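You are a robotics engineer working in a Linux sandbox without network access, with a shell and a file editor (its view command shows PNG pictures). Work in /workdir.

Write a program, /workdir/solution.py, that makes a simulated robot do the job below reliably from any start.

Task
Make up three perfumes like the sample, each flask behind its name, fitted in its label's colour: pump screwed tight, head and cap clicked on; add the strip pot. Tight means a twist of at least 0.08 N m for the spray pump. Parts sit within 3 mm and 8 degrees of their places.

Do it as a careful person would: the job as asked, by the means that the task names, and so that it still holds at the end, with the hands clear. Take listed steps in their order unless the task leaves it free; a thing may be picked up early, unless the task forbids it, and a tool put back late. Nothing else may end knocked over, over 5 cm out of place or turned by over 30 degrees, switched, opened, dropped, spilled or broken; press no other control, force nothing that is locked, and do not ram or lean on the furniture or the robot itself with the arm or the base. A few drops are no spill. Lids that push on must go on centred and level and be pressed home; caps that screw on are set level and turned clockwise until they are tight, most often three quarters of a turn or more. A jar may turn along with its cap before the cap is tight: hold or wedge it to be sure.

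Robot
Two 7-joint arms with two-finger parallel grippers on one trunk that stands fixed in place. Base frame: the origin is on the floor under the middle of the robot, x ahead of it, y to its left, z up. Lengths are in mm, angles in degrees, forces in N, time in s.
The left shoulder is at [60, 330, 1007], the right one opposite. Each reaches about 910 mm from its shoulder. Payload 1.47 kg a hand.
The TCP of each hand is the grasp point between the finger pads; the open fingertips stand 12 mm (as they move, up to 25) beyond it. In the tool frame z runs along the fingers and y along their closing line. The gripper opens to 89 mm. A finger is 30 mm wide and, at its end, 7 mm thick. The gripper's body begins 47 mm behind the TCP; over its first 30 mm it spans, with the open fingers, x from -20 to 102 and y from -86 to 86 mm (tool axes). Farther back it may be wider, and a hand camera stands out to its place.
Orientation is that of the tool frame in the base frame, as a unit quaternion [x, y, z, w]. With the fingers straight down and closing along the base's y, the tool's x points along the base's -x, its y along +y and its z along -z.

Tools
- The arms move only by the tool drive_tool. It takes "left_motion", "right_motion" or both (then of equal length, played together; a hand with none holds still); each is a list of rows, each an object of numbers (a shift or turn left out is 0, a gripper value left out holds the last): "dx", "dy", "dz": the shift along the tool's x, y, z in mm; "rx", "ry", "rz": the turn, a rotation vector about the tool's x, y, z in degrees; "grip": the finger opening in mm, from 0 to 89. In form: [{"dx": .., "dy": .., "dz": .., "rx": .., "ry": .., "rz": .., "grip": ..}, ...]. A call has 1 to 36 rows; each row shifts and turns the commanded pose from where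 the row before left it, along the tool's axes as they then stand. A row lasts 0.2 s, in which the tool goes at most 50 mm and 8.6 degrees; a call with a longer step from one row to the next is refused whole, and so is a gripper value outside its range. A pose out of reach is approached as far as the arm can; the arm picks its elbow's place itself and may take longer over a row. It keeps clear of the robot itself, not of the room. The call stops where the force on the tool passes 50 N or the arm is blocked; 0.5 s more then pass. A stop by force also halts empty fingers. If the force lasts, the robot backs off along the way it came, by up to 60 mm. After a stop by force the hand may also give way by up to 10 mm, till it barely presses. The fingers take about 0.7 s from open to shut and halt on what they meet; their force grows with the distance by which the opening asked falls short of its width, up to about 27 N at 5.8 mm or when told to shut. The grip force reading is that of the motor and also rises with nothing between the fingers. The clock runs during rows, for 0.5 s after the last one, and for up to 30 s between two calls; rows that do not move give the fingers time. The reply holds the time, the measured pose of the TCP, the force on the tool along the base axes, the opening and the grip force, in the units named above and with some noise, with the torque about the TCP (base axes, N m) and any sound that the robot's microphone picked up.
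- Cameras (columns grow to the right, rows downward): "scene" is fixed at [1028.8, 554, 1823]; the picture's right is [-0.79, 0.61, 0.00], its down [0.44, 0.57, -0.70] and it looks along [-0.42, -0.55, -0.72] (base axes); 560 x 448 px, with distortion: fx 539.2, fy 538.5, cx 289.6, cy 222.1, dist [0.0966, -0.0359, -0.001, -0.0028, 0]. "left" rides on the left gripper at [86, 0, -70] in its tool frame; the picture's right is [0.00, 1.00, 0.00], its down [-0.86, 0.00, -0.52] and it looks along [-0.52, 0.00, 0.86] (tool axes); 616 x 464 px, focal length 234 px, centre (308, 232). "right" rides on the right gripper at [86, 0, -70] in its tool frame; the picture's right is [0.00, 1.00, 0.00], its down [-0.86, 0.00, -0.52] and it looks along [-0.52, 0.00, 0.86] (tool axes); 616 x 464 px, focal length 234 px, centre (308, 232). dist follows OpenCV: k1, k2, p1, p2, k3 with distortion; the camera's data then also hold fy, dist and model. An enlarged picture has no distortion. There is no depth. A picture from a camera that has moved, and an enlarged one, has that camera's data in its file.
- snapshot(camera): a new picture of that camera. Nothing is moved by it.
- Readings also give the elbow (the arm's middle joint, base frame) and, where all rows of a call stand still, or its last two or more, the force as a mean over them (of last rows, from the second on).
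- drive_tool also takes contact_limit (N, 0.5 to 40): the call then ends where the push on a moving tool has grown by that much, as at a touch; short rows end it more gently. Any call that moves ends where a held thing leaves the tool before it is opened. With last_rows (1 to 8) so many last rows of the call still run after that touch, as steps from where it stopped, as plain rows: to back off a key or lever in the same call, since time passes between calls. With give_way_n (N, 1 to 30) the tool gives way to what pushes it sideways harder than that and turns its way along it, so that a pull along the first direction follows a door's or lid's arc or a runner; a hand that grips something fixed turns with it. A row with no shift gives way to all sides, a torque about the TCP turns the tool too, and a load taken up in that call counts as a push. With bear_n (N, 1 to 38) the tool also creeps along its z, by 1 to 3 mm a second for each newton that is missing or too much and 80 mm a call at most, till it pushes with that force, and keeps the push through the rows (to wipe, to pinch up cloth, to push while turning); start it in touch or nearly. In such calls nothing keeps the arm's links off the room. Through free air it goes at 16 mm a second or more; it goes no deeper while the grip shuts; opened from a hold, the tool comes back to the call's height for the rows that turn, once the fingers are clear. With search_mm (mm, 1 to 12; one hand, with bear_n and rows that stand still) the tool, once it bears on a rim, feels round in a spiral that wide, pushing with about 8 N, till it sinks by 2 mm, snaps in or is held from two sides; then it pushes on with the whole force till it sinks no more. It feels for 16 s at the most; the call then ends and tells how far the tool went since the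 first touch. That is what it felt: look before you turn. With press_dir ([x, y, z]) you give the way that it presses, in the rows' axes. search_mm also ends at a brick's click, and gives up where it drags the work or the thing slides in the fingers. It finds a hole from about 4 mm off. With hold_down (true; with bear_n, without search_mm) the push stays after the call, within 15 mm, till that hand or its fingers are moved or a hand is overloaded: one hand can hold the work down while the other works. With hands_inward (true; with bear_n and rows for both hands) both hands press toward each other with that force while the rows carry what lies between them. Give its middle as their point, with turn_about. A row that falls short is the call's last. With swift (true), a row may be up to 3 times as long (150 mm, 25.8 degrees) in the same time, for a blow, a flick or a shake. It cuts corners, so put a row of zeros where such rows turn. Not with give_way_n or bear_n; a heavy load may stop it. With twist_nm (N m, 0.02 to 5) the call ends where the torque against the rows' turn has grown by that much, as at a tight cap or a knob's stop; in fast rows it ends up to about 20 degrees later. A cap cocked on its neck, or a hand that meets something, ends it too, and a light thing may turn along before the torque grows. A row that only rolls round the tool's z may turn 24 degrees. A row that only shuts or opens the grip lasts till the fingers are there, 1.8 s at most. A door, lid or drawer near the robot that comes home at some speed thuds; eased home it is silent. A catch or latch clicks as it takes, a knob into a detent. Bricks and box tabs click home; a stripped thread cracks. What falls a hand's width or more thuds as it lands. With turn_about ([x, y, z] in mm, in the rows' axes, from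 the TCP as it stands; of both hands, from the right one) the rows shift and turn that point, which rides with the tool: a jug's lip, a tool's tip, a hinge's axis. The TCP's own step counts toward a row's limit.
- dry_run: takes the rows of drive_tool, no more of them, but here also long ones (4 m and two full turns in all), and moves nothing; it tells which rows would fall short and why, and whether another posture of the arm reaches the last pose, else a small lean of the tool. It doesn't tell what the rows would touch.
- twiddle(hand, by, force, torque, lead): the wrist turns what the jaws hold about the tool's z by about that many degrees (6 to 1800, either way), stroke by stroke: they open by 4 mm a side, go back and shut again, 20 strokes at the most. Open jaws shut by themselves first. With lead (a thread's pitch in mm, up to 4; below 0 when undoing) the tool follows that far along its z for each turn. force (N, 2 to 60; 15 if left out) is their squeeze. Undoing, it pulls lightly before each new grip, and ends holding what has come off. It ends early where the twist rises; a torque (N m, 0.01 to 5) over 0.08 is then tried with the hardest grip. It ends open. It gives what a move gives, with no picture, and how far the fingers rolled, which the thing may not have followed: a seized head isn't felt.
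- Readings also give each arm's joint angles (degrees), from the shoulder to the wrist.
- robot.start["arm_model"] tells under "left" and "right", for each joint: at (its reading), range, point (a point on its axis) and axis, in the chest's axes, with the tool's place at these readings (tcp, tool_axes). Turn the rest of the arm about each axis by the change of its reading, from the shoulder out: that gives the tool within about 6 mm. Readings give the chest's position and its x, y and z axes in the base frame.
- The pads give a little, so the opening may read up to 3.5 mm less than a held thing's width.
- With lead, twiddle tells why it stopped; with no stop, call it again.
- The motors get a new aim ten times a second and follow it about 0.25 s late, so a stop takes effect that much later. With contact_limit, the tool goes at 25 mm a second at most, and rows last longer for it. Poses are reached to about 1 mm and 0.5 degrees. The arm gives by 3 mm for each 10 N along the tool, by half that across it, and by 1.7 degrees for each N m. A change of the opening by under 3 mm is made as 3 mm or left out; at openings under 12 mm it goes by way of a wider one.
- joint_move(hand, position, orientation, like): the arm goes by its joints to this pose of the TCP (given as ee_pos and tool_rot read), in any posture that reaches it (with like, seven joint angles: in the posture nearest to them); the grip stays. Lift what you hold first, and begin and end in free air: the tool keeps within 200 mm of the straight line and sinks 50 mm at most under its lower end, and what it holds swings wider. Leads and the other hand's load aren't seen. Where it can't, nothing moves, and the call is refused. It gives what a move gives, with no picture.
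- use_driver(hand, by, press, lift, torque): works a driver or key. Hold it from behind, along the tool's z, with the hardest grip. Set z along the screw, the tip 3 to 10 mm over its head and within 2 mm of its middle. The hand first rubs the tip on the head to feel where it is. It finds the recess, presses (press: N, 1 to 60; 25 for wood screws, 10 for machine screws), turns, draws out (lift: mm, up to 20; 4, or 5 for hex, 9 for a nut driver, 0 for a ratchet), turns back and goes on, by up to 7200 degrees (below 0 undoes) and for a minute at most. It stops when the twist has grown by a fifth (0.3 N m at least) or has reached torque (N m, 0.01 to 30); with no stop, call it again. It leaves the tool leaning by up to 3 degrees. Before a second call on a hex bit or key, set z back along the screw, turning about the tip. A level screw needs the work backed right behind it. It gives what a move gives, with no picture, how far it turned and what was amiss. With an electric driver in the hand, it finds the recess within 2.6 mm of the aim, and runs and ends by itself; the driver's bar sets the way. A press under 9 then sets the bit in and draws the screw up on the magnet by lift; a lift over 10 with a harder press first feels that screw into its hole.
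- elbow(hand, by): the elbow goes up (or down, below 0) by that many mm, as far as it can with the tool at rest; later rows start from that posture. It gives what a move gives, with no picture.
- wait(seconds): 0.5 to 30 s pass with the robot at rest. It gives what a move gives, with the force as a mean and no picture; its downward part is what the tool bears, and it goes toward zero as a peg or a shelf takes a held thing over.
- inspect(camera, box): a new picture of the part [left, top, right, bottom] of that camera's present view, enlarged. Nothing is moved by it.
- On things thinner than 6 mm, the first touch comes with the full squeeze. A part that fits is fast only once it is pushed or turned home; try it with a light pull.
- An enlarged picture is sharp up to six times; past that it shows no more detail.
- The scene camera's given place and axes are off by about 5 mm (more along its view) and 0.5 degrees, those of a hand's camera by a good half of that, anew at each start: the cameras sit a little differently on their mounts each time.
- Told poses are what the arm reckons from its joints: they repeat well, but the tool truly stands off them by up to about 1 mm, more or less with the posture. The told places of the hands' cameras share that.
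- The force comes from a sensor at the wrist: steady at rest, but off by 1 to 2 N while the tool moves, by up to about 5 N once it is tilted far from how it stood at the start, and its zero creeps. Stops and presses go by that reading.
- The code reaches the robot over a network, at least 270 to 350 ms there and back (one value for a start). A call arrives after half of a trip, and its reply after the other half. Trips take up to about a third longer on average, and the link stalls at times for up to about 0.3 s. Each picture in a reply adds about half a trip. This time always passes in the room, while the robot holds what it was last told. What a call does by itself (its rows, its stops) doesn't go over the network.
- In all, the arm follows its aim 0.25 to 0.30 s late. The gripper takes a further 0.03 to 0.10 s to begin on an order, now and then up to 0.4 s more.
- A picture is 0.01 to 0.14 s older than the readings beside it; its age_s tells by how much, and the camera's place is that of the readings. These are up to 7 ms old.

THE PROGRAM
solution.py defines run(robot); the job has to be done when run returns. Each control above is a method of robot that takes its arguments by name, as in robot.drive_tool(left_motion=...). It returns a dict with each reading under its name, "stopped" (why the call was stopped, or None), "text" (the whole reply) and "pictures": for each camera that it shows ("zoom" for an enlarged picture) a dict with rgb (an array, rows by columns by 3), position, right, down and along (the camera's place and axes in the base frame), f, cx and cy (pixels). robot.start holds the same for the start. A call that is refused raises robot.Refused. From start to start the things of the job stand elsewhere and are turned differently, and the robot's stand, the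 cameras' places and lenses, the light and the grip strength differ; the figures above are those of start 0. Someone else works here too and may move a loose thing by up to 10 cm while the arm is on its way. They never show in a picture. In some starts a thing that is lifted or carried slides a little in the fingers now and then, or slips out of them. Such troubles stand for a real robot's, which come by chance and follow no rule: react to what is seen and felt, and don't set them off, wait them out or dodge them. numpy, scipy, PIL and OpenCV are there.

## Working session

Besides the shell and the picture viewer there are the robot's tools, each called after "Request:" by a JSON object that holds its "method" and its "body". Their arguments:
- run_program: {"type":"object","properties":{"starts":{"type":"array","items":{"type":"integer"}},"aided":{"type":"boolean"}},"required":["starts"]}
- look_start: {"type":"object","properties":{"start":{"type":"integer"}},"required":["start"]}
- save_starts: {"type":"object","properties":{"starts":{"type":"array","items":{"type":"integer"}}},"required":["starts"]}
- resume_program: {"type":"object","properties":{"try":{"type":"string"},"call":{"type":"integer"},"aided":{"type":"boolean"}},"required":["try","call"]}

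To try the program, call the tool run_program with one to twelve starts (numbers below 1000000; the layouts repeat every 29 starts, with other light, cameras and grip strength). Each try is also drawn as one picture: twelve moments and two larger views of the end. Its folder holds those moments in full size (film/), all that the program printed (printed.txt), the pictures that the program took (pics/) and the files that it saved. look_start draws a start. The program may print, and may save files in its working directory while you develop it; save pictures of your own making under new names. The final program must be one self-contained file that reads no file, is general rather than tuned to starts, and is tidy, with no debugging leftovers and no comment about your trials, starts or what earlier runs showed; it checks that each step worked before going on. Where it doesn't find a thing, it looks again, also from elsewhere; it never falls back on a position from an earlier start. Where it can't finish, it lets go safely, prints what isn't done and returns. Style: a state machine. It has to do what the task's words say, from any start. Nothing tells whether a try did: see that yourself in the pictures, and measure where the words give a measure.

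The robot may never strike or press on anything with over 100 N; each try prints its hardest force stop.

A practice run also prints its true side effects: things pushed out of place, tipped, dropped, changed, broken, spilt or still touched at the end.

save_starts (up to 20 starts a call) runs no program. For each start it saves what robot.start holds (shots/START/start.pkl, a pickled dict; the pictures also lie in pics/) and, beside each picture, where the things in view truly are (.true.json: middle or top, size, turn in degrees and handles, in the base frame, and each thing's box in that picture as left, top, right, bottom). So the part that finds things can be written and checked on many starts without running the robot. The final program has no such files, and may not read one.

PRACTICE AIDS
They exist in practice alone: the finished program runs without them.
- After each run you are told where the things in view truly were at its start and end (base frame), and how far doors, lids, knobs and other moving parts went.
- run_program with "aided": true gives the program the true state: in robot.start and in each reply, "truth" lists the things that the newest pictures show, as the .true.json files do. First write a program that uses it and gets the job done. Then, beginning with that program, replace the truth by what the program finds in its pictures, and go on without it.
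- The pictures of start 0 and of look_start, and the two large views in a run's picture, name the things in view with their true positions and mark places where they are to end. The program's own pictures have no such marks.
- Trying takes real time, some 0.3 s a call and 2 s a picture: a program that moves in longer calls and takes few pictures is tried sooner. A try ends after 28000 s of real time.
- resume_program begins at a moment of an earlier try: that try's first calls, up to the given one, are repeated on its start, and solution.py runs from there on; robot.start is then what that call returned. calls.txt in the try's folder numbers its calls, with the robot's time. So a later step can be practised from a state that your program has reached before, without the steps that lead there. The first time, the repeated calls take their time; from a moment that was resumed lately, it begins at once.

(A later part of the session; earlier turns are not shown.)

Request:
{"method": "run_program", "body": {"starts": [209,64,93,122,59,88,84,113,78,81,62,207], "aided": true}}

```text
start 209: the program ran to its end; ended at 156 s after 93 calls; force stops 0; side effects: none; picture: runs/024_start209/film.png
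truly, at the start (base frame, mm): iris flask middle [616.0, 140.0, 799.0], turned -75.0 degrees; cedar flask middle [686.0, 140.0, 799.0], turned -110.0 degrees; rose flask middle [546.0, 140.0, 799.0], turned -82.0 degrees; strip pot middle [516.0, -346.0, 809.0], turned 78.0 degrees; spray pump middle [683.0, -240.0, 805.0], turned -90.0 degrees; spray head middle [537.0, -305.0, 774.0], turned -90.0 degrees; flask cap middle [686.0, 218.0, 786.0], turned -90.0 degrees; spray pump middle [535.0, -267.0, 779.0], turned 84.0 degrees; spray head middle [587.0, -305.0, 774.0], turned -90.0 degrees; flask cap middle [616.0, 218.0, 786.0], turned -90.0 degrees; spray pump middle [631.0, -265.0, 779.0], turned 140.0 degrees; spray head middle [637.0, -305.0, 774.0], turned -90.0 degrees; flask cap middle [546.0, 218.0, 786.0], turned -90.0 degrees; wiping sponge middle [800.0, -640.0, 775.0]; glass cleaner trigger middle [895.0, -650.0, 925.0], turned to -0.0 degrees (shut 0.0, open 22.0); colour swatch tile middle [805.0, -520.0, 764.0], turned -90.0 degrees
truly, at the end (base frame, mm): iris flask middle [616.0, 140.0, 799.0], turned -75.0 degrees; cedar flask middle [686.0, 140.0, 799.0], turned -110.0 degrees; rose flask middle [546.0, 140.0, 799.0], turned -82.0 degrees; strip pot middle [516.0, -346.0, 809.0], turned 78.0 degrees; spray pump middle [683.0, -240.0, 805.0], turned -90.0 degrees; spray head middle [537.0, -305.0, 774.0], turned -90.0 degrees; flask cap middle [686.0, 218.0, 786.0], turned -90.0 degrees; spray pump middle [535.0, -267.0, 779.0], turned 84.0 degrees; spray head middle [587.0, -305.0, 774.0], turned -90.0 degrees; flask cap middle [616.0, 218.0, 786.0], turned -90.0 degrees; spray pump middle [631.0, -265.0, 779.0], turned 140.0 degrees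; spray head middle [637.0, -305.0, 774.0], turned -90.0 degrees; flask cap middle [546.0, 218.0, 786.0], turned -90.0 degrees; craft board middle [615.0, -50.0, 787.0], turned -90.0 degrees; perfume stand middle [592.0, -50.0, 779.0], turned -90.0 degrees; right bench drawer middle [677.0, -442.0, 653.0], slid to 0.0 (shut 0.0, open 280.0)
truly, parts that move: glass cleaner trigger turns from 0 (shut) to 22 (open) degrees: -0 at the start, -0 to -0 on the way, -0 at the end; palette lid turns from 0 (shut) to 115 (open) degrees: -0 at the start, -0 to -0 on the way, -0 at the end; right bench drawer slides from 0 (shut) to 280 (open) mm: 0 at the start, 0 to 0 on the way, 0 at the end; face brush head turns from 0 (shut) to 360 (open) degrees: 0 at the start, 0 to 0 on the way, 0 at the end
MISSING black pump
calls 93 t 155.1 cpu 35

start 64: the program ran to its end; ended at 161 s after 95 calls; force stops 0; side effects: none; picture: runs/024_start64/film.png
truly, at the start (base frame, mm): iris flask middle [615.0, 140.0, 799.0], turned -75.0 degrees; cedar flask middle [685.0, 140.0, 799.0], turned -110.0 degrees; rose flask middle [545.0, 140.0, 799.0], turned -82.0 degrees; strip pot middle [516.0, -346.0, 809.0], turned 78.0 degrees; spray pump middle [684.0, -240.0, 805.0], turned -90.0 degrees; spray head middle [538.0, -305.0, 774.0], turned -90.0 degrees; flask cap middle [685.0, 218.0, 786.0], turned -90.0 degrees; spray pump middle [535.0, -266.0, 779.0], turned 84.0 degrees; spray head middle [588.0, -305.0, 774.0], turned -90.0 degrees; flask cap middle [615.0, 218.0, 786.0], turned -90.0 degrees; spray pump middle [631.0, -265.0, 779.0], turned 140.0 degrees; spray head middle [638.0, -305.0, 774.0], turned -90.0 degrees; flask cap middle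 [545.0, 218.0, 786.0], turned -90.0 degrees; perfume stand middle [593.0, -50.0, 779.0], turned -90.0 degrees; craft board middle [615.0, -50.0, 787.0], turned -90.0 degrees; sample spray middle [702.0, -18.0, 818.0], turned -90.0 degrees
truly, at the end (base frame, mm): iris flask middle [615.0, 140.0, 799.0], turned -75.0 degrees; cedar flask middle [685.0, 140.0, 799.0], turned -110.0 degrees; rose flask middle [545.0, 140.0, 799.0], turned -82.0 degrees; strip pot middle [516.0, -346.0, 809.0], turned 78.0 degrees; spray pump middle [684.0, -240.0, 805.0], turned -90.0 degrees; spray head middle [538.0, -305.0, 774.0], turned -90.0 degrees; flask cap middle [685.0, 218.0, 786.0], turned -90.0 degrees; spray pump middle [535.0, -266.0, 779.0], turned 84.0 degrees; spray head middle [588.0, -305.0, 774.0], turned -90.0 degrees; flask cap middle [615.0, 218.0, 786.0], turned -90.0 degrees; spray pump middle [631.0, -265.0, 779.0], turned 140.0 degrees; spray head middle [638.0, -305.0, 774.0], turned -90.0 degrees; flask cap middle [545.0, 218.0, 786.0], turned -90.0 degrees; craft board middle [615.0, -50.0, 787.0], turned -90.0 degrees; perfume stand middle [593.0, -50.0, 779.0], turned -90.0 degrees; right bench drawer middle [678.0, -442.0, 653.0], slid to 0.0 (shut 0.0, open 280.0)
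truly, parts that move: palette lid turns from 0 (shut) to 115 (open) degrees: -0 at the start, -0 to -0 on the way, -0 at the end; right bench drawer slides from 0 (shut) to 280 (open) mm: 0 at the start, 0 to 0 on the way, 0 at the end
black pump 0.71 False
calls 95 t 159.8 cpu 31

start 93: the program ran to its end; ended at 148 s after 92 calls; force stops 0; side effects: none; picture: runs/024_start93/film.png
truly, at the start (base frame, mm): iris flask middle [616.0, 140.0, 799.0], turned -75.0 degrees; cedar flask middle [686.0, 140.0, 799.0], turned -110.0 degrees; rose flask middle [546.0, 140.0, 799.0], turned -82.0 degrees; strip pot middle [516.0, -346.0, 809.0], turned 78.0 degrees; spray pump middle [683.0, -240.0, 805.0], turned -90.0 degrees; spray head middle [537.0, -305.0, 774.0], turned -90.0 degrees; flask cap middle [686.0, 218.0, 786.0], turned -90.0 degrees; spray pump middle [535.0, -267.0, 779.0], turned 84.0 degrees; spray head middle [587.0, -305.0, 774.0], turned -90.0 degrees; flask cap middle [616.0, 218.0, 786.0], turned -90.0 degrees; spray pump middle [631.0, -265.0, 779.0], turned 140.0 degrees; spray head middle [637.0, -305.0, 774.0], turned -90.0 degrees; flask cap middle [546.0, 218.0, 786.0], turned -90.0 degrees; perfume stand middle [592.0, -50.0, 779.0], turned -90.0 degrees; craft board middle [615.0, -50.0, 787.0], turned -90.0 degrees; sample spray middle [702.0, -18.0, 818.0], turned -90.0 degrees
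truly, at the end (base frame, mm): iris flask middle [616.0, 140.0, 799.0], turned -75.0 degrees; cedar flask middle [686.0, 140.0, 799.0], turned -110.0 degrees; rose flask middle [546.0, 140.0, 799.0], turned -82.0 degrees; strip pot middle [516.0, -346.0, 809.0], turned 78.0 degrees; spray pump middle [683.0, -240.0, 805.0], turned -90.0 degrees; spray head middle [537.0, -305.0, 774.0], turned -90.0 degrees; flask cap middle [686.0, 218.0, 786.0], turned -90.0 degrees; spray pump middle [535.0, -267.0, 779.0], turned 84.0 degrees; spray head middle [587.0, -305.0, 774.0], turned -90.0 degrees; flask cap middle [616.0, 218.0, 786.0], turned -90.0 degrees; spray pump middle [631.0, -265.0, 779.0], turned 140.0 degrees; spray head middle [637.0, -305.0, 774.0], turned -90.0 degrees; flask cap middle [546.0, 218.0, 786.0], turned -90.0 degrees; craft board middle [615.0, -50.0, 787.0], turned -90.0 degrees; perfume stand middle [592.0, -50.0, 779.0], turned -90.0 degrees; right bench drawer middle [677.0, -442.0, 653.0], slid to 0.0 (shut 0.0, open 280.0)
truly, parts that move: palette lid turns from 0 (shut) to 115 (open) degrees: -0 at the start, -0 to -0 on the way, -0 at the end; right bench drawer slides from 0 (shut) to 280 (open) mm: 0 at the start, 0 to 0 on the way, 0 at the end
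calls 92 t 147.7 cpu 31

start 122: the program ran to its end; ended at 156 s after 95 calls; force stops 0; side effects: none; picture: runs/024_start122/film.png
truly, at the start (base frame, mm): iris flask middle [616.0, 140.0, 799.0], turned -75.0 degrees; cedar flask middle [686.0, 140.0, 799.0], turned -110.0 degrees; rose flask middle [546.0, 140.0, 799.0], turned -82.0 degrees; strip pot middle [516.0, -346.0, 809.0], turned 78.0 degrees; spray pump middle [683.0, -240.0, 805.0], turned -90.0 degrees; spray head middle [537.0, -305.0, 774.0], turned -90.0 degrees; flask cap middle [686.0, 218.0, 786.0], turned -90.0 degrees; spray pump middle [535.0, -267.0, 779.0], turned 84.0 degrees; spray head middle [587.0, -305.0, 774.0], turned -90.0 degrees; flask cap middle [616.0, 218.0, 786.0], turned -90.0 degrees; spray pump middle [631.0, -265.0, 779.0], turned 140.0 degrees; spray head middle [637.0, -305.0, 774.0], turned -90.0 degrees; flask cap middle [546.0, 218.0, 786.0], turned -90.0 degrees; perfume stand middle [592.0, -50.0, 779.0], turned -90.0 degrees; craft board middle [615.0, -50.0, 787.0], turned -90.0 degrees; sample spray middle [702.0, -18.0, 818.0], turned -90.0 degrees
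truly, at the end (base frame, mm): iris flask middle [616.0, 140.0, 799.0], turned -75.0 degrees; cedar flask middle [686.0, 140.0, 799.0], turned -110.0 degrees; rose flask middle [546.0, 140.0, 799.0], turned -82.0 degrees; strip pot middle [516.0, -346.0, 809.0], turned 78.0 degrees; spray pump middle [683.0, -240.0, 805.0], turned -90.0 degrees; spray head middle [537.0, -305.0, 774.0], turned -90.0 degrees; flask cap middle [686.0, 218.0, 786.0], turned -90.0 degrees; spray pump middle [535.0, -267.0, 779.0], turned 84.0 degrees; spray head middle [587.0, -305.0, 774.0], turned -90.0 degrees; flask cap middle [616.0, 218.0, 786.0], turned -90.0 degrees; spray pump middle [631.0, -265.0, 779.0], turned 140.0 degrees; spray head middle [637.0, -305.0, 774.0], turned -90.0 degrees; flask cap middle [546.0, 218.0, 786.0], turned -90.0 degrees; craft board middle [615.0, -50.0, 787.0], turned -90.0 degrees; perfume stand middle [592.0, -50.0, 779.0], turned -90.0 degrees; right bench drawer middle [677.0, -442.0, 653.0], slid to 0.0 (shut 0.0, open 280.0)
truly, parts that move: palette lid turns from 0 (shut) to 115 (open) degrees: -0 at the start, -0 to -0 on the way, -0 at the end; right bench drawer slides from 0 (shut) to 280 (open) mm: 0 at the start, 0 to 0 on the way, 0 at the end
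calls 95 t 155.5 cpu 32

start 59: the program ran to its end; ended at 152 s after 95 calls; force stops 0; side effects: none; picture: runs/024_start59/film.png
truly, at the start (base frame, mm): iris flask middle [648.0, 195.0, 799.0], turned 26.0 degrees; cedar flask middle [736.0, 190.0, 799.0], turned -110.0 degrees; rose flask middle [596.0, 190.0, 799.0], turned -82.0 degrees; strip pot middle [650.0, -304.0, 809.0], turned -115.0 degrees; spray pump middle [733.0, -190.0, 805.0], turned -90.0 degrees; spray head middle [587.0, -255.0, 774.0], turned -90.0 degrees; flask cap middle [736.0, 268.0, 786.0], turned -90.0 degrees; spray pump middle [611.0, -163.0, 779.0], turned 46.0 degrees; spray head middle [653.0, -241.0, 774.0], turned 77.0 degrees; flask cap middle [666.0, 268.0, 786.0], turned -90.0 degrees; spray pump middle [665.0, -190.0, 805.0], turned -90.0 degrees; spray head middle [687.0, -255.0, 774.0], turned -90.0 degrees; flask cap middle [605.0, 256.0, 782.0], turned 95.0 degrees
truly, at the end (base frame, mm): iris flask middle [648.0, 195.0, 799.0], turned 26.0 degrees; cedar flask middle [736.0, 190.0, 799.0], turned -110.0 degrees; rose flask middle [596.0, 190.0, 799.0], turned -82.0 degrees; strip pot middle [650.0, -304.0, 809.0], turned -115.0 degrees; spray pump middle [733.0, -190.0, 805.0], turned -90.0 degrees; spray head middle [587.0, -255.0, 774.0], turned -90.0 degrees; flask cap middle [736.0, 268.0, 786.0], turned -90.0 degrees; spray pump middle [611.0, -163.0, 779.0], turned 46.0 degrees; spray head middle [653.0, -241.0, 774.0], turned 77.0 degrees; flask cap middle [666.0, 268.0, 786.0], turned -90.0 degrees; spray pump middle [665.0, -190.0, 805.0], turned -90.0 degrees; spray head middle [687.0, -255.0, 774.0], turned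 -90.0 degrees; flask cap middle [605.0, 256.0, 782.0], turned 95.0 degrees; mask spatula middle [840.0, -329.0, 763.0], turned -90.0 degrees; craft board middle [665.0, 0.0, 787.0], turned -90.0 degrees; perfume stand middle [642.0, 0.0, 779.0], turned -90.0 degrees
truly, parts that move: palette lid turns from 0 (shut) to 115 (open) degrees: -0 at the start, -0 to -0 on the way, -0 at the end
black pump 0.66 False
calls 95 t 151.2 cpu 29

start 88: the program ran to its end; ended at 155 s after 95 calls; force stops 0; side effects: none; picture: runs/024_start88/film.png
truly, at the start (base frame, mm): iris flask middle [648.0, 195.0, 799.0], turned 26.0 degrees; cedar flask middle [736.0, 190.0, 799.0], turned -110.0 degrees; rose flask middle [596.0, 190.0, 799.0], turned -82.0 degrees; strip pot middle [650.0, -304.0, 809.0], turned -115.0 degrees; spray pump middle [733.0, -190.0, 805.0], turned -90.0 degrees; spray head middle [587.0, -255.0, 774.0], turned -90.0 degrees; flask cap middle [736.0, 268.0, 786.0], turned -90.0 degrees; spray pump middle [611.0, -163.0, 779.0], turned 46.0 degrees; spray head middle [653.0, -241.0, 774.0], turned 77.0 degrees; flask cap middle [666.0, 268.0, 786.0], turned -90.0 degrees; spray pump middle [665.0, -190.0, 805.0], turned -90.0 degrees; spray head middle [687.0, -255.0, 774.0], turned -90.0 degrees; flask cap middle [605.0, 256.0, 782.0], turned 95.0 degrees; perfume stand middle [642.0, 0.0, 779.0], turned -90.0 degrees
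truly, at the end (base frame, mm): iris flask middle [648.0, 195.0, 799.0], turned 26.0 degrees; cedar flask middle [736.0, 190.0, 799.0], turned -110.0 degrees; rose flask middle [596.0, 190.0, 799.0], turned -82.0 degrees; strip pot middle [650.0, -304.0, 809.0], turned -115.0 degrees; spray pump middle [733.0, -190.0, 805.0], turned -90.0 degrees; spray head middle [587.0, -255.0, 774.0], turned -90.0 degrees; flask cap middle [736.0, 268.0, 786.0], turned -90.0 degrees; spray pump middle [611.0, -163.0, 779.0], turned 46.0 degrees; spray head middle [653.0, -241.0, 774.0], turned 77.0 degrees; flask cap middle [666.0, 268.0, 786.0], turned -90.0 degrees; spray pump middle [665.0, -190.0, 805.0], turned -90.0 degrees; spray head middle [687.0, -255.0, 774.0], turned -90.0 degrees; flask cap middle [605.0, 256.0, 782.0], turned 95.0 degrees; mask spatula middle [840.0, -329.0, 763.0], turned -90.0 degrees; craft board middle [665.0, 0.0, 787.0], turned -90.0 degrees; perfume stand middle [642.0, 0.0, 779.0], turned -90.0 degrees
truly, parts that move: palette lid turns from 0 (shut) to 115 (open) degrees: -0 at the start, -0 to -0 on the way, -0 at the end
black pump 0.72 False
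calls 95 t 154.3 cpu 29

start 84: the program ran to its end; ended at 157 s after 95 calls; force stops 0; side effects: none; picture: runs/024_start84/film.png
truly, at the start (base frame, mm): iris flask middle [616.0, 140.0, 799.0], turned -75.0 degrees; cedar flask middle [686.0, 140.0, 799.0], turned -110.0 degrees; rose flask middle [546.0, 140.0, 799.0], turned -82.0 degrees; strip pot middle [674.0, -340.0, 809.0], turned -85.0 degrees; spray pump middle [683.0, -240.0, 805.0], turned -90.0 degrees; spray head middle [537.0, -305.0, 774.0], turned -90.0 degrees; flask cap middle [686.0, 218.0, 786.0], turned -90.0 degrees; spray pump middle [529.0, -218.0, 779.0], turned 35.0 degrees; spray head middle [587.0, -305.0, 774.0], turned -90.0 degrees; flask cap middle [616.0, 218.0, 786.0], turned -90.0 degrees; spray pump middle [615.0, -240.0, 805.0], turned -90.0 degrees; spray head middle [637.0, -305.0, 774.0], turned -90.0 degrees; flask cap middle [536.0, 221.0, 782.0], turned -107.0 degrees
truly, at the end (base frame, mm): iris flask middle [616.0, 140.0, 799.0], turned -75.0 degrees; cedar flask middle [686.0, 140.0, 799.0], turned -110.0 degrees; rose flask middle [546.0, 140.0, 799.0], turned -82.0 degrees; strip pot middle [674.0, -340.0, 809.0], turned -85.0 degrees; spray pump middle [683.0, -240.0, 805.0], turned -90.0 degrees; spray head middle [537.0, -305.0, 774.0], turned -90.0 degrees; flask cap middle [686.0, 218.0, 786.0], turned -90.0 degrees; spray pump middle [529.0, -218.0, 779.0], turned 35.0 degrees; spray head middle [587.0, -305.0, 774.0], turned -90.0 degrees; flask cap middle [616.0, 218.0, 786.0], turned -90.0 degrees; spray pump middle [615.0, -240.0, 805.0], turned -90.0 degrees; spray head middle [637.0, -305.0, 774.0], turned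 -90.0 degrees; flask cap middle [536.0, 221.0, 782.0], turned -107.0 degrees; mask spatula middle [790.0, -379.0, 763.0], turned -90.0 degrees; craft board middle [615.0, -50.0, 787.0], turned -90.0 degrees; face cloth middle [828.0, -218.0, 761.0], its own corners [[755.0, -139.0, 761.0], [751.0, -287.0, 761.0], [898.0, -295.0, 761.0], [902.0, -147.0, 762.0]], 100% lying open
truly, parts that move: palette lid turns from 0 (shut) to 115 (open) degrees: -0 at the start, -0 to -0 on the way, -0 at the end
black pump 0.68 False
calls 95 t 156.4 cpu 31

start 113: the program ran to its end; ended at 156 s after 97 calls; force stops 0; side effects: none; picture: runs/024_start113/film.png
truly, at the start (base frame, mm): iris flask middle [616.0, 140.0, 799.0], turned -75.0 degrees; cedar flask middle [686.0, 140.0, 799.0], turned -110.0 degrees; rose flask middle [546.0, 140.0, 799.0], turned -82.0 degrees; strip pot middle [674.0, -340.0, 809.0], turned -85.0 degrees; spray pump middle [683.0, -240.0, 805.0], turned -90.0 degrees; spray head middle [537.0, -305.0, 774.0], turned -90.0 degrees; flask cap middle [686.0, 218.0, 786.0], turned -90.0 degrees; spray pump middle [529.0, -218.0, 779.0], turned 35.0 degrees; spray head middle [587.0, -305.0, 774.0], turned -90.0 degrees; flask cap middle [616.0, 218.0, 786.0], turned -90.0 degrees; spray pump middle [615.0, -240.0, 805.0], turned -90.0 degrees; spray head middle [637.0, -305.0, 774.0], turned -90.0 degrees; flask cap middle [536.0, 221.0, 782.0], turned -107.0 degrees; wiping sponge middle [800.0, -640.0, 775.0]; glass cleaner trigger middle [895.0, -650.0, 925.0], turned to -0.0 degrees (shut 0.0, open 22.0); colour swatch tile middle [805.0, -520.0, 764.0], turned -90.0 degrees
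truly, at the end (base frame, mm): iris flask middle [616.0, 140.0, 799.0], turned -75.0 degrees; cedar flask middle [686.0, 140.0, 799.0], turned -110.0 degrees; rose flask middle [546.0, 140.0, 799.0], turned -82.0 degrees; strip pot middle [674.0, -340.0, 809.0], turned -85.0 degrees; spray pump middle [683.0, -240.0, 805.0], turned -90.0 degrees; spray head middle [537.0, -305.0, 774.0], turned -90.0 degrees; flask cap middle [686.0, 218.0, 786.0], turned -90.0 degrees; spray pump middle [529.0, -218.0, 779.0], turned 35.0 degrees; spray head middle [587.0, -305.0, 774.0], turned -90.0 degrees; flask cap middle [616.0, 218.0, 786.0], turned -90.0 degrees; spray pump middle [615.0, -240.0, 805.0], turned -90.0 degrees; spray head middle [637.0, -305.0, 774.0], turned -90.0 degrees; flask cap middle [536.0, 221.0, 782.0], turned -107.0 degrees; mask spatula middle [790.0, -379.0, 763.0], turned -90.0 degrees; craft board middle [615.0, -50.0, 787.0], turned -90.0 degrees; face cloth middle [828.0, -218.0, 761.0], its own corners [[755.0, -139.0, 761.0], [751.0, -287.0, 761.0], [898.0, -295.0, 761.0], [902.0, -147.0, 762.0]], 100% lying open
truly, parts that move: glass cleaner trigger turns from 0 (shut) to 22 (open) degrees: -0 at the start, -0 to -0 on the way, -0 at the end; palette lid turns from 0 (shut) to 115 (open) degrees: -0 at the start, -0 to -0 on the way, -0 at the end
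black pump 0.64 False
calls 97 t 155.1 cpu 32

start 78: the program ran to its end; ended at 166 s after 98 calls; force stops 0; side effects: none; picture: runs/024_start78/film.png
truly, at the start (base frame, mm): iris flask middle [615.0, 240.0, 799.0], turned -75.0 degrees; cedar flask middle [685.0, 240.0, 799.0], turned -110.0 degrees; rose flask middle [545.0, 240.0, 799.0], turned -82.0 degrees; strip pot middle [685.0, -364.0, 801.0], turned 176.0 degrees; spray pump middle [684.0, -140.0, 805.0], turned -90.0 degrees; spray head middle [553.0, -203.0, 774.0], turned -28.0 degrees; flask cap middle [685.0, 318.0, 786.0], turned -90.0 degrees; spray pump middle [548.0, -140.0, 805.0], turned -90.0 degrees; spray head middle [588.0, -205.0, 774.0], turned -90.0 degrees; flask cap middle [605.0, 324.0, 782.0], turned -157.0 degrees; spray pump middle [604.0, -168.0, 779.0], turned 135.0 degrees; spray head middle [638.0, -205.0, 774.0], turned -90.0 degrees; flask cap middle [540.0, 335.0, 782.0], turned -75.0 degrees; perfume stand middle [593.0, 50.0, 779.0], turned -90.0 degrees; craft board middle [615.0, 50.0, 787.0], turned -90.0 degrees; sample spray middle [702.0, 82.0, 818.0], turned -90.0 degrees
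truly, at the end (base frame, mm): iris flask middle [615.0, 240.0, 799.0], turned -75.0 degrees; cedar flask middle [685.0, 240.0, 799.0], turned -110.0 degrees; rose flask middle [545.0, 240.0, 799.0], turned -82.0 degrees; strip pot middle [685.0, -364.0, 801.0], turned 176.0 degrees; spray pump middle [684.0, -140.0, 805.0], turned -90.0 degrees; spray head middle [553.0, -203.0, 774.0], turned -28.0 degrees; flask cap middle [685.0, 318.0, 786.0], turned -90.0 degrees; spray pump middle [548.0, -140.0, 805.0], turned -90.0 degrees; spray head middle [588.0, -205.0, 774.0], turned -90.0 degrees; flask cap middle [605.0, 324.0, 782.0], turned -157.0 degrees; spray pump middle [604.0, -168.0, 779.0], turned 135.0 degrees; spray head middle [638.0, -205.0, 774.0], turned -90.0 degrees; flask cap middle [540.0, 335.0, 782.0], turned -75.0 degrees; mask spatula middle [790.0, -279.0, 763.0], turned -90.0 degrees; colour swatch tile middle [805.0, -420.0, 764.0], turned -90.0 degrees; right bench drawer middle [678.0, -342.0, 653.0], slid to 0.0 (shut 0.0, open 280.0)
truly, parts that move: palette lid turns from 0 (shut) to 115 (open) degrees: -0 at the start, -0 to -0 on the way, -0 at the end; right bench drawer slides from 0 (shut) to 280 (open) mm: 0 at the start, 0 to 0 on the way, 0 at the end
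calls 98 t 165.5 cpu 34

start 81: the program ran to its end; ended at 161 s after 95 calls; force stops 0; side effects: none; picture: runs/024_start81/film.png
truly, at the start (base frame, mm): iris flask middle [616.0, 90.0, 799.0], turned -75.0 degrees; cedar flask middle [672.0, 110.0, 799.0], turned -12.0 degrees; rose flask middle [552.0, 110.0, 799.0], turned -123.0 degrees; strip pot middle [652.0, -469.0, 775.0], turned 2.0 degrees; spray pump middle [702.0, -260.0, 778.0], turned 79.0 degrees; spray head middle [537.0, -355.0, 774.0], turned -90.0 degrees; flask cap middle [686.0, 168.0, 786.0], turned -90.0 degrees; spray pump middle [547.0, -290.0, 805.0], turned -90.0 degrees; spray head middle [587.0, -355.0, 774.0], turned -90.0 degrees; flask cap middle [626.0, 165.0, 782.0], turned 167.0 degrees; spray pump middle [615.0, -290.0, 805.0], turned -90.0 degrees; spray head middle [637.0, -355.0, 774.0], turned -90.0 degrees; flask cap middle [546.0, 168.0, 786.0], turned -90.0 degrees; wiping sponge middle [800.0, -690.0, 775.0]
truly, at the end (base frame, mm): iris flask middle [616.0, 90.0, 799.0], turned -75.0 degrees; cedar flask middle [672.0, 110.0, 799.0], turned -12.0 degrees; rose flask middle [552.0, 110.0, 799.0], turned -123.0 degrees; strip pot middle [652.0, -469.0, 775.0], turned 2.0 degrees; spray pump middle [702.0, -260.0, 778.0], turned 79.0 degrees; spray head middle [537.0, -355.0, 774.0], turned -90.0 degrees; flask cap middle [686.0, 168.0, 786.0], turned -90.0 degrees; spray pump middle [547.0, -290.0, 805.0], turned -90.0 degrees; spray head middle [587.0, -355.0, 774.0], turned -90.0 degrees; flask cap middle [626.0, 165.0, 782.0], turned 167.0 degrees; spray pump middle [615.0, -290.0, 805.0], turned -90.0 degrees; spray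 head middle [637.0, -355.0, 774.0], turned -90.0 degrees; flask cap middle [546.0, 168.0, 786.0], turned -90.0 degrees; mask spatula middle [790.0, -429.0, 763.0], turned -90.0 degrees; right bench drawer middle [677.0, -492.0, 653.0], slid to 0.0 (shut 0.0, open 280.0); colour swatch tile middle [805.0, -570.0, 764.0], turned -90.0 degrees
truly, parts that move: palette lid turns from 0 (shut) to 115 (open) degrees: -0 at the start, -0 to -0 on the way, -0 at the end; right bench drawer slides from 0 (shut) to 280 (open) mm: 0 at the start, 0 to 0 on the way, 0 at the end
calls 95 t 160.6 cpu 32

start 62: the program ran to its end; ended at 148 s after 92 calls; force stops 0; side effects: none; picture: runs/024_start62/film.png
truly, at the start (base frame, mm): iris flask middle [616.0, 140.0, 799.0], turned -75.0 degrees; cedar flask middle [670.0, 139.0, 799.0], turned 11.0 degrees; rose flask middle [563.0, 155.0, 799.0], turned 173.0 degrees; strip pot middle [708.0, -367.0, 809.0], turned 46.0 degrees; spray pump middle [683.0, -240.0, 805.0], turned -90.0 degrees; spray head middle [540.0, -317.0, 774.0], turned -15.0 degrees; flask cap middle [686.0, 218.0, 786.0], turned -90.0 degrees; spray pump middle [547.0, -240.0, 805.0], turned -90.0 degrees; spray head middle [587.0, -305.0, 774.0], turned -90.0 degrees; flask cap middle [630.0, 223.0, 782.0], turned 46.0 degrees; spray pump middle [629.0, -271.0, 779.0], turned 133.0 degrees; spray head middle [637.0, -305.0, 774.0], turned -90.0 degrees; flask cap middle [546.0, 218.0, 786.0], turned -90.0 degrees; nail polish cap middle [760.0, 361.0, 799.0], turned -88.0 degrees; nail polish cap middle [762.0, 407.0, 799.0], turned -102.0 degrees; nail polish bottle middle [760.0, 361.0, 782.0], turned -88.0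 degrees
truly, at the end (base frame, mm): iris flask middle [616.0, 140.0, 799.0], turned -75.0 degrees; cedar flask middle [670.0, 139.0, 799.0], turned 11.0 degrees; rose flask middle [563.0, 155.0, 799.0], turned 173.0 degrees; strip pot middle [708.0, -367.0, 809.0], turned 46.0 degrees; spray pump middle [683.0, -240.0, 805.0], turned -90.0 degrees; spray head middle [540.0, -317.0, 774.0], turned -15.0 degrees; flask cap middle [686.0, 218.0, 786.0], turned -90.0 degrees; spray pump middle [547.0, -240.0, 805.0], turned -90.0 degrees; spray head middle [587.0, -305.0, 774.0], turned -90.0 degrees; flask cap middle [630.0, 223.0, 782.0], turned 46.0 degrees; spray pump middle [629.0, -271.0, 779.0], turned 133.0 degrees; spray head middle [637.0, -305.0, 774.0], turned -90.0 degrees; flask cap middle [546.0, 218.0, 786.0], turned -90.0 degrees; mask spatula middle [790.0, -379.0, 763.0], turned -90.0 degrees; colour swatch tile middle [805.0, -520.0, 764.0], turned -90.0 degrees; mask mixing cup middle [890.0, -395.0, 788.0], turned -90.0 degrees
truly, parts that move: palette lid turns from 0 (shut) to 115 (open) degrees: -0 at the start, -0 to -0 on the way, -0 at the end
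calls 92 t 147.2 cpu 34

start 207: the program ran to its end; ended at 155 s after 92 calls; force stops 0; side effects: none; picture: runs/024_start207/film.png
truly, at the start (base frame, mm): iris flask middle [616.0, 140.0, 799.0], turned -75.0 degrees; cedar flask middle [670.0, 139.0, 799.0], turned 11.0 degrees; rose flask middle [563.0, 155.0, 799.0], turned 173.0 degrees; strip pot middle [708.0, -367.0, 809.0], turned 46.0 degrees; spray pump middle [683.0, -240.0, 805.0], turned -90.0 degrees; spray head middle [540.0, -317.0, 774.0], turned -15.0 degrees; flask cap middle [686.0, 218.0, 786.0], turned -90.0 degrees; spray pump middle [547.0, -240.0, 805.0], turned -90.0 degrees; spray head middle [587.0, -305.0, 774.0], turned -90.0 degrees; flask cap middle [630.0, 223.0, 782.0], turned 46.0 degrees; spray pump middle [629.0, -271.0, 779.0], turned 133.0 degrees; spray head middle [637.0, -305.0, 774.0], turned -90.0 degrees; flask cap middle [546.0, 218.0, 786.0], turned -90.0 degrees; perfume stand middle [592.0, -50.0, 779.0], turned -90.0 degrees; craft board middle [615.0, -50.0, 787.0], turned -90.0 degrees; sample spray middle [702.0, -18.0, 818.0], turned -90.0 degrees
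truly, at the end (base frame, mm): iris flask middle [616.0, 140.0, 799.0], turned -75.0 degrees; cedar flask middle [670.0, 139.0, 799.0], turned 11.0 degrees; rose flask middle [563.0, 155.0, 799.0], turned 173.0 degrees; strip pot middle [708.0, -367.0, 809.0], turned 46.0 degrees; spray pump middle [683.0, -240.0, 805.0], turned -90.0 degrees; spray head middle [540.0, -317.0, 774.0], turned -15.0 degrees; flask cap middle [686.0, 218.0, 786.0], turned -90.0 degrees; spray pump middle [547.0, -240.0, 805.0], turned -90.0 degrees; spray head middle [587.0, -305.0, 774.0], turned -90.0 degrees; flask cap middle [630.0, 223.0, 782.0], turned 46.0 degrees; spray pump middle [629.0, -271.0, 779.0], turned 133.0 degrees; spray head middle [637.0, -305.0, 774.0], turned -90.0 degrees; flask cap middle [546.0, 218.0, 786.0], turned -90.0 degrees; mask spatula middle [790.0, -379.0, 763.0], turned -90.0 degrees; colour swatch tile middle [805.0, -520.0, 764.0], turned -90.0 degrees; mask mixing cup middle [890.0, -395.0, 788.0], turned -90.0 degrees
truly, parts that move: palette lid turns from 0 (shut) to 115 (open) degrees: -0 at the start, -0 to -0 on the way, -0 at the end
MISSING black pump
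calls 92 t 154.6 cpu 33
```

```bash
cd /workdir/dev; ls; wc -l p*.py; cat p2_view.py
```

```text
a1.py
a2.py
a3.py
a4.py
build.sh
cal.pkl
cl.py
clr.py
dbg.py
drop.py
e1.py
e2.py
e3.py
e4.py
e5.py
e6.py
e7.py
e8.py
e9.py
final.sh
final_v43.txt
ih.py
lib0.py
lv.py
mc.py
no.py
off.py
p0_base.py
p1_arm.py
p2_view.py
p3_stand.py
p4_things.py
p5_site.py
p6_plan.py
p7_job.py
peek.py
pr.py
sol_v2_dbg.txt
st.py
sta.py
t1.py
t10.py
t11.py
t12.py
t13.py
t14.py
t15.py
t16.py
t17.py
t18.py
t19.py
t2.py
t20.py
t21.py
t22.py
t23.py
t3.py
t4.py
t5.py
t6.py
t7.py
t8.py
t9.py
unused.py
v3
v41
vis0.py
  104 p0_base.py
  243 p1_arm.py
  133 p2_view.py
  155 p3_stand.py
  185 p4_things.py
  124 p5_site.py
  272 p6_plan.py
  585 p7_job.py
   13 peek.py
   13 pr.py
 1827 total

# ---------------------------------------------------------------- pictures

# Each paint is a stretch in log colour (red over green, yellow over blue) with a spread.
PAINTS = {"mat": ((-0.125, -0.27), (-0.09, -0.21), 0.018),
          "blue glass": ((-0.23, -0.25), (-0.12, -0.09), 0.018),
          "pink glass": ((0.30, 0.02), (0.55, 0.12), 0.035),
          "yellow glass": ((0.07, 0.36), (0.15, 0.62), 0.022),
          "green glass": ((-0.30, 0.02), (-0.10, 0.36), 0.040),
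          "wood": ((0.10, 0.26), (0.19, 0.44), 0.022),
          "gold": ((0.14, 0.55), (0.42, 1.50), 0.035),
          "red": ((0.70, 0.32), (1.90, 0.80), 0.070),
          "pink": ((0.13, 0.04), (0.19, 0.06), 0.022),
          "grey": ((-0.02, -0.04), (0.02, 0.05), 0.025)}
TONE_WEIGHTS = np.float32([1.0, 0.8, 0.3])


def fill_hull(image, pixels, value):
    if len(pixels):
        hull = cv2.convexHull(np.round(np.clip(pixels, -20000, 20000)).astype(np.int32))
        cv2.fillConvexPoly(image, hull, float(value))


class View:
    """A picture of a hand's camera with the place it was taken from."""

    def __init__(self, picture, tcp, opening, mount, white):
        self.f, self.centre = picture["f"], vec(picture["cx"], picture["cy"]) - 0.5
        axes = np.array([picture["right"], picture["down"], picture["along"]], float).T
        self.told = Pose(np.array(picture["position"], float), Rotation.from_matrix(axes).as_matrix())
        self.tool = Pose(tcp.p, Rotation.from_matrix(axes @ CAMERA.R.T).as_matrix())
        self.opening, self.white = opening, white
        self.smooth = cv2.GaussianBlur(picture["rgb"].astype(np.float32), (0, 0), 0.8)
        self.sight = None
        self.remount(mount)

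    def remount(self, mount):
        """Corrects the told place by a shift and a turn in the camera's axes."""
        self.camera = self.told @ Pose(mount[:3], rot(mount[3:]))

    def project(self, points):
        q = (points - self.camera.p) @ self.camera.R
        return self.f * q[..., :2] / np.maximum(q[..., 2:], 1.0) + self.centre

    def scale(self, point):
        """Pixels to the mm at that point."""
        return self.f / max((point - self.camera.p) @ self.camera.R[:, 2], 1.0)

    def lookup(self, image, pixels):
        """Values of an image at pixels of any shape; zero outside it. Bytes stand for 0 to 1."""
        flat = pixels.reshape(-1, 2).astype(np.float32)
        padded = np.concatenate([flat, np.zeros((256 - len(flat) % 256, 2), np.float32)])
        values = cv2.remap(image, padded.reshape(-1, 256, 2), None, cv2.INTER_LINEAR)
        values = values.reshape(len(padded), -1)[:len(flat)].reshape(pixels.shape[:-1] + image.shape[2:])
        return values / np.float32(255) if image.dtype == np.uint8 else values

    @cached_property
    def free(self):
        """An image that is set where the fingers are not in the way."""
        mask = np.full(self.smooth.shape[:2], 255, np.uint8)
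        fingers, knuckles, body = hand_boxes(self.opening)
        for box in fingers + knuckles + body[:1]:
            fill_hull(mask, self.project(self.tool(corners_of(box))), 0)
        return cv2.erode(mask, np.ones((7, 7)), borderValue=0)

    def hide_behind(self, tops, bodies=()):
        """Notes for each pixel how far below the camera it sees, past level faces and convex bodies."""
        self.sight = np.full(self.free.shape, 2000, np.float32)
        for top in sorted(tops, key=lambda corners: corners[0, 2]):
            fill_hull(self.sight, self.project(top), self.camera.p[2] - top[0, 2])
        for corners in bodies:
            fill_hull(self.sight, self.project(corners[self.camera.inverse()(corners)[:, 2] > 5]), 0)
        self.sight *= self.free > 0

    def shows(self, pixels, heights):
        return self.lookup(self.sight, pixels) > self.camera.p[2] - heights - 2.5

    @cached_property
    def tones(self):
        """The picture as log colour: red over green, yellow over blue, and brightness."""
        mix = np.float32([[1, 0.5, 1 / 3], [-1, 0.5, 1 / 3], [0, -1, 1 / 3]])
        return np.log(self.smooth / np.float32(self.white) + 0.02) @ mix

    @cached_property
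    def paints(self):
        """For each paint, an image of how likely each pixel is of it."""
        hue, light = self.tones[..., :2], self.tones[..., 2]
        grain = (0.006 * np.exp(-light)) ** 2
        likely = {}
        for name, (start, end, spread) in PAINTS.items():
            offset, run = hue - np.float32(start), np.float32(end) - np.float32(start)
            offset -= np.clip(offset @ run / (run @ run), 0, 1)[..., None] * run
            likely[name] = (1 + (offset ** 2).sum(2) / (spread ** 2 + grain) / 6) ** -4
        total = sum(likely.values()) + 0.001
        paints = {name: image / total for name, image in likely.items()}
        paints["gold"], paints["yellow glass"] = (
            paints["gold"] + 0.7 * paints["yellow glass"],
            paints["yellow glass"] + 0.6 * (paints["gold"] + paints["wood"]))
        paints["black"] = paints["grey"] * np.clip((-0.55 - light) / 0.5, 0, 1)
        paints["white"] = paints["grey"] * np.clip((light + 1.35) / 0.5, 0, 1)
        return {name: cv2.convertScaleAbs(image, alpha=255) for name, image in paints.items()}

    def across(self, points, tangents):
        """The pixels of points on an anticlockwise outline, and its outward normals."""
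        pixels = self.project(points)
        return pixels, unit(self.project(points + 0.1 * tangents) - pixels)[:, ::-1] * [-1, 1]

    def nearest_edges(self, pixels, normals, reach, paint=None):
        """The strongest edge within reach along each normal (with the paint behind it), and if any."""
        offsets = np.arange(-reach - 1.5, reach + 1.51, 0.5)
        lines = pixels[:, None] + normals[:, None] * offsets[:, None]
        along = normals[:, None, ::-1] * [1, -1]

        def profile(image, shift=0.0):
            return np.mean([self.lookup(image, lines + shift * normals[:, None] + k * along)
                            for k in (-1.5, 0, 1.5)], 0)

        values = profile(self.smooth) / 120 if paint is None else profile(self.tones) * TONE_WEIGHTS
        slope = np.linalg.norm(values[:, 4:] - values[:, :-4], axis=2)
        merit = slope
        if paint is not None:
            inner, outer = (profile(self.paints[paint], shift)[:, 2:-2] for shift in (-3, 3))
            merit = np.minimum(slope, 0.1 + 0.2 * slope) * (inner + 0.1) * (1.3 - outer)
        peaks = (slope[:, 1:-1] >= slope[:, :-2]) & (slope[:, 1:-1] >= slope[:, 2:])
        best = (merit[:, 1:-1] * peaks).argmax(1) + 1
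        left, peak, right = (slope[np.arange(len(best)), best + k] for k in (-1, 0, 1))
        shift = offsets[best + 2] + np.clip((left - right) / np.minimum(left - 2 * peak + right, -1e-6) / 4, -.5, .5)
        edges = pixels + normals * shift[:, None]
        found = peaks.any(1) & (peak > (0.1 if paint is None else 0.025))
        for end in (0, -1):
            found &= self.lookup(self.free, lines[:, end]) > 0.99
        return edges, found
```

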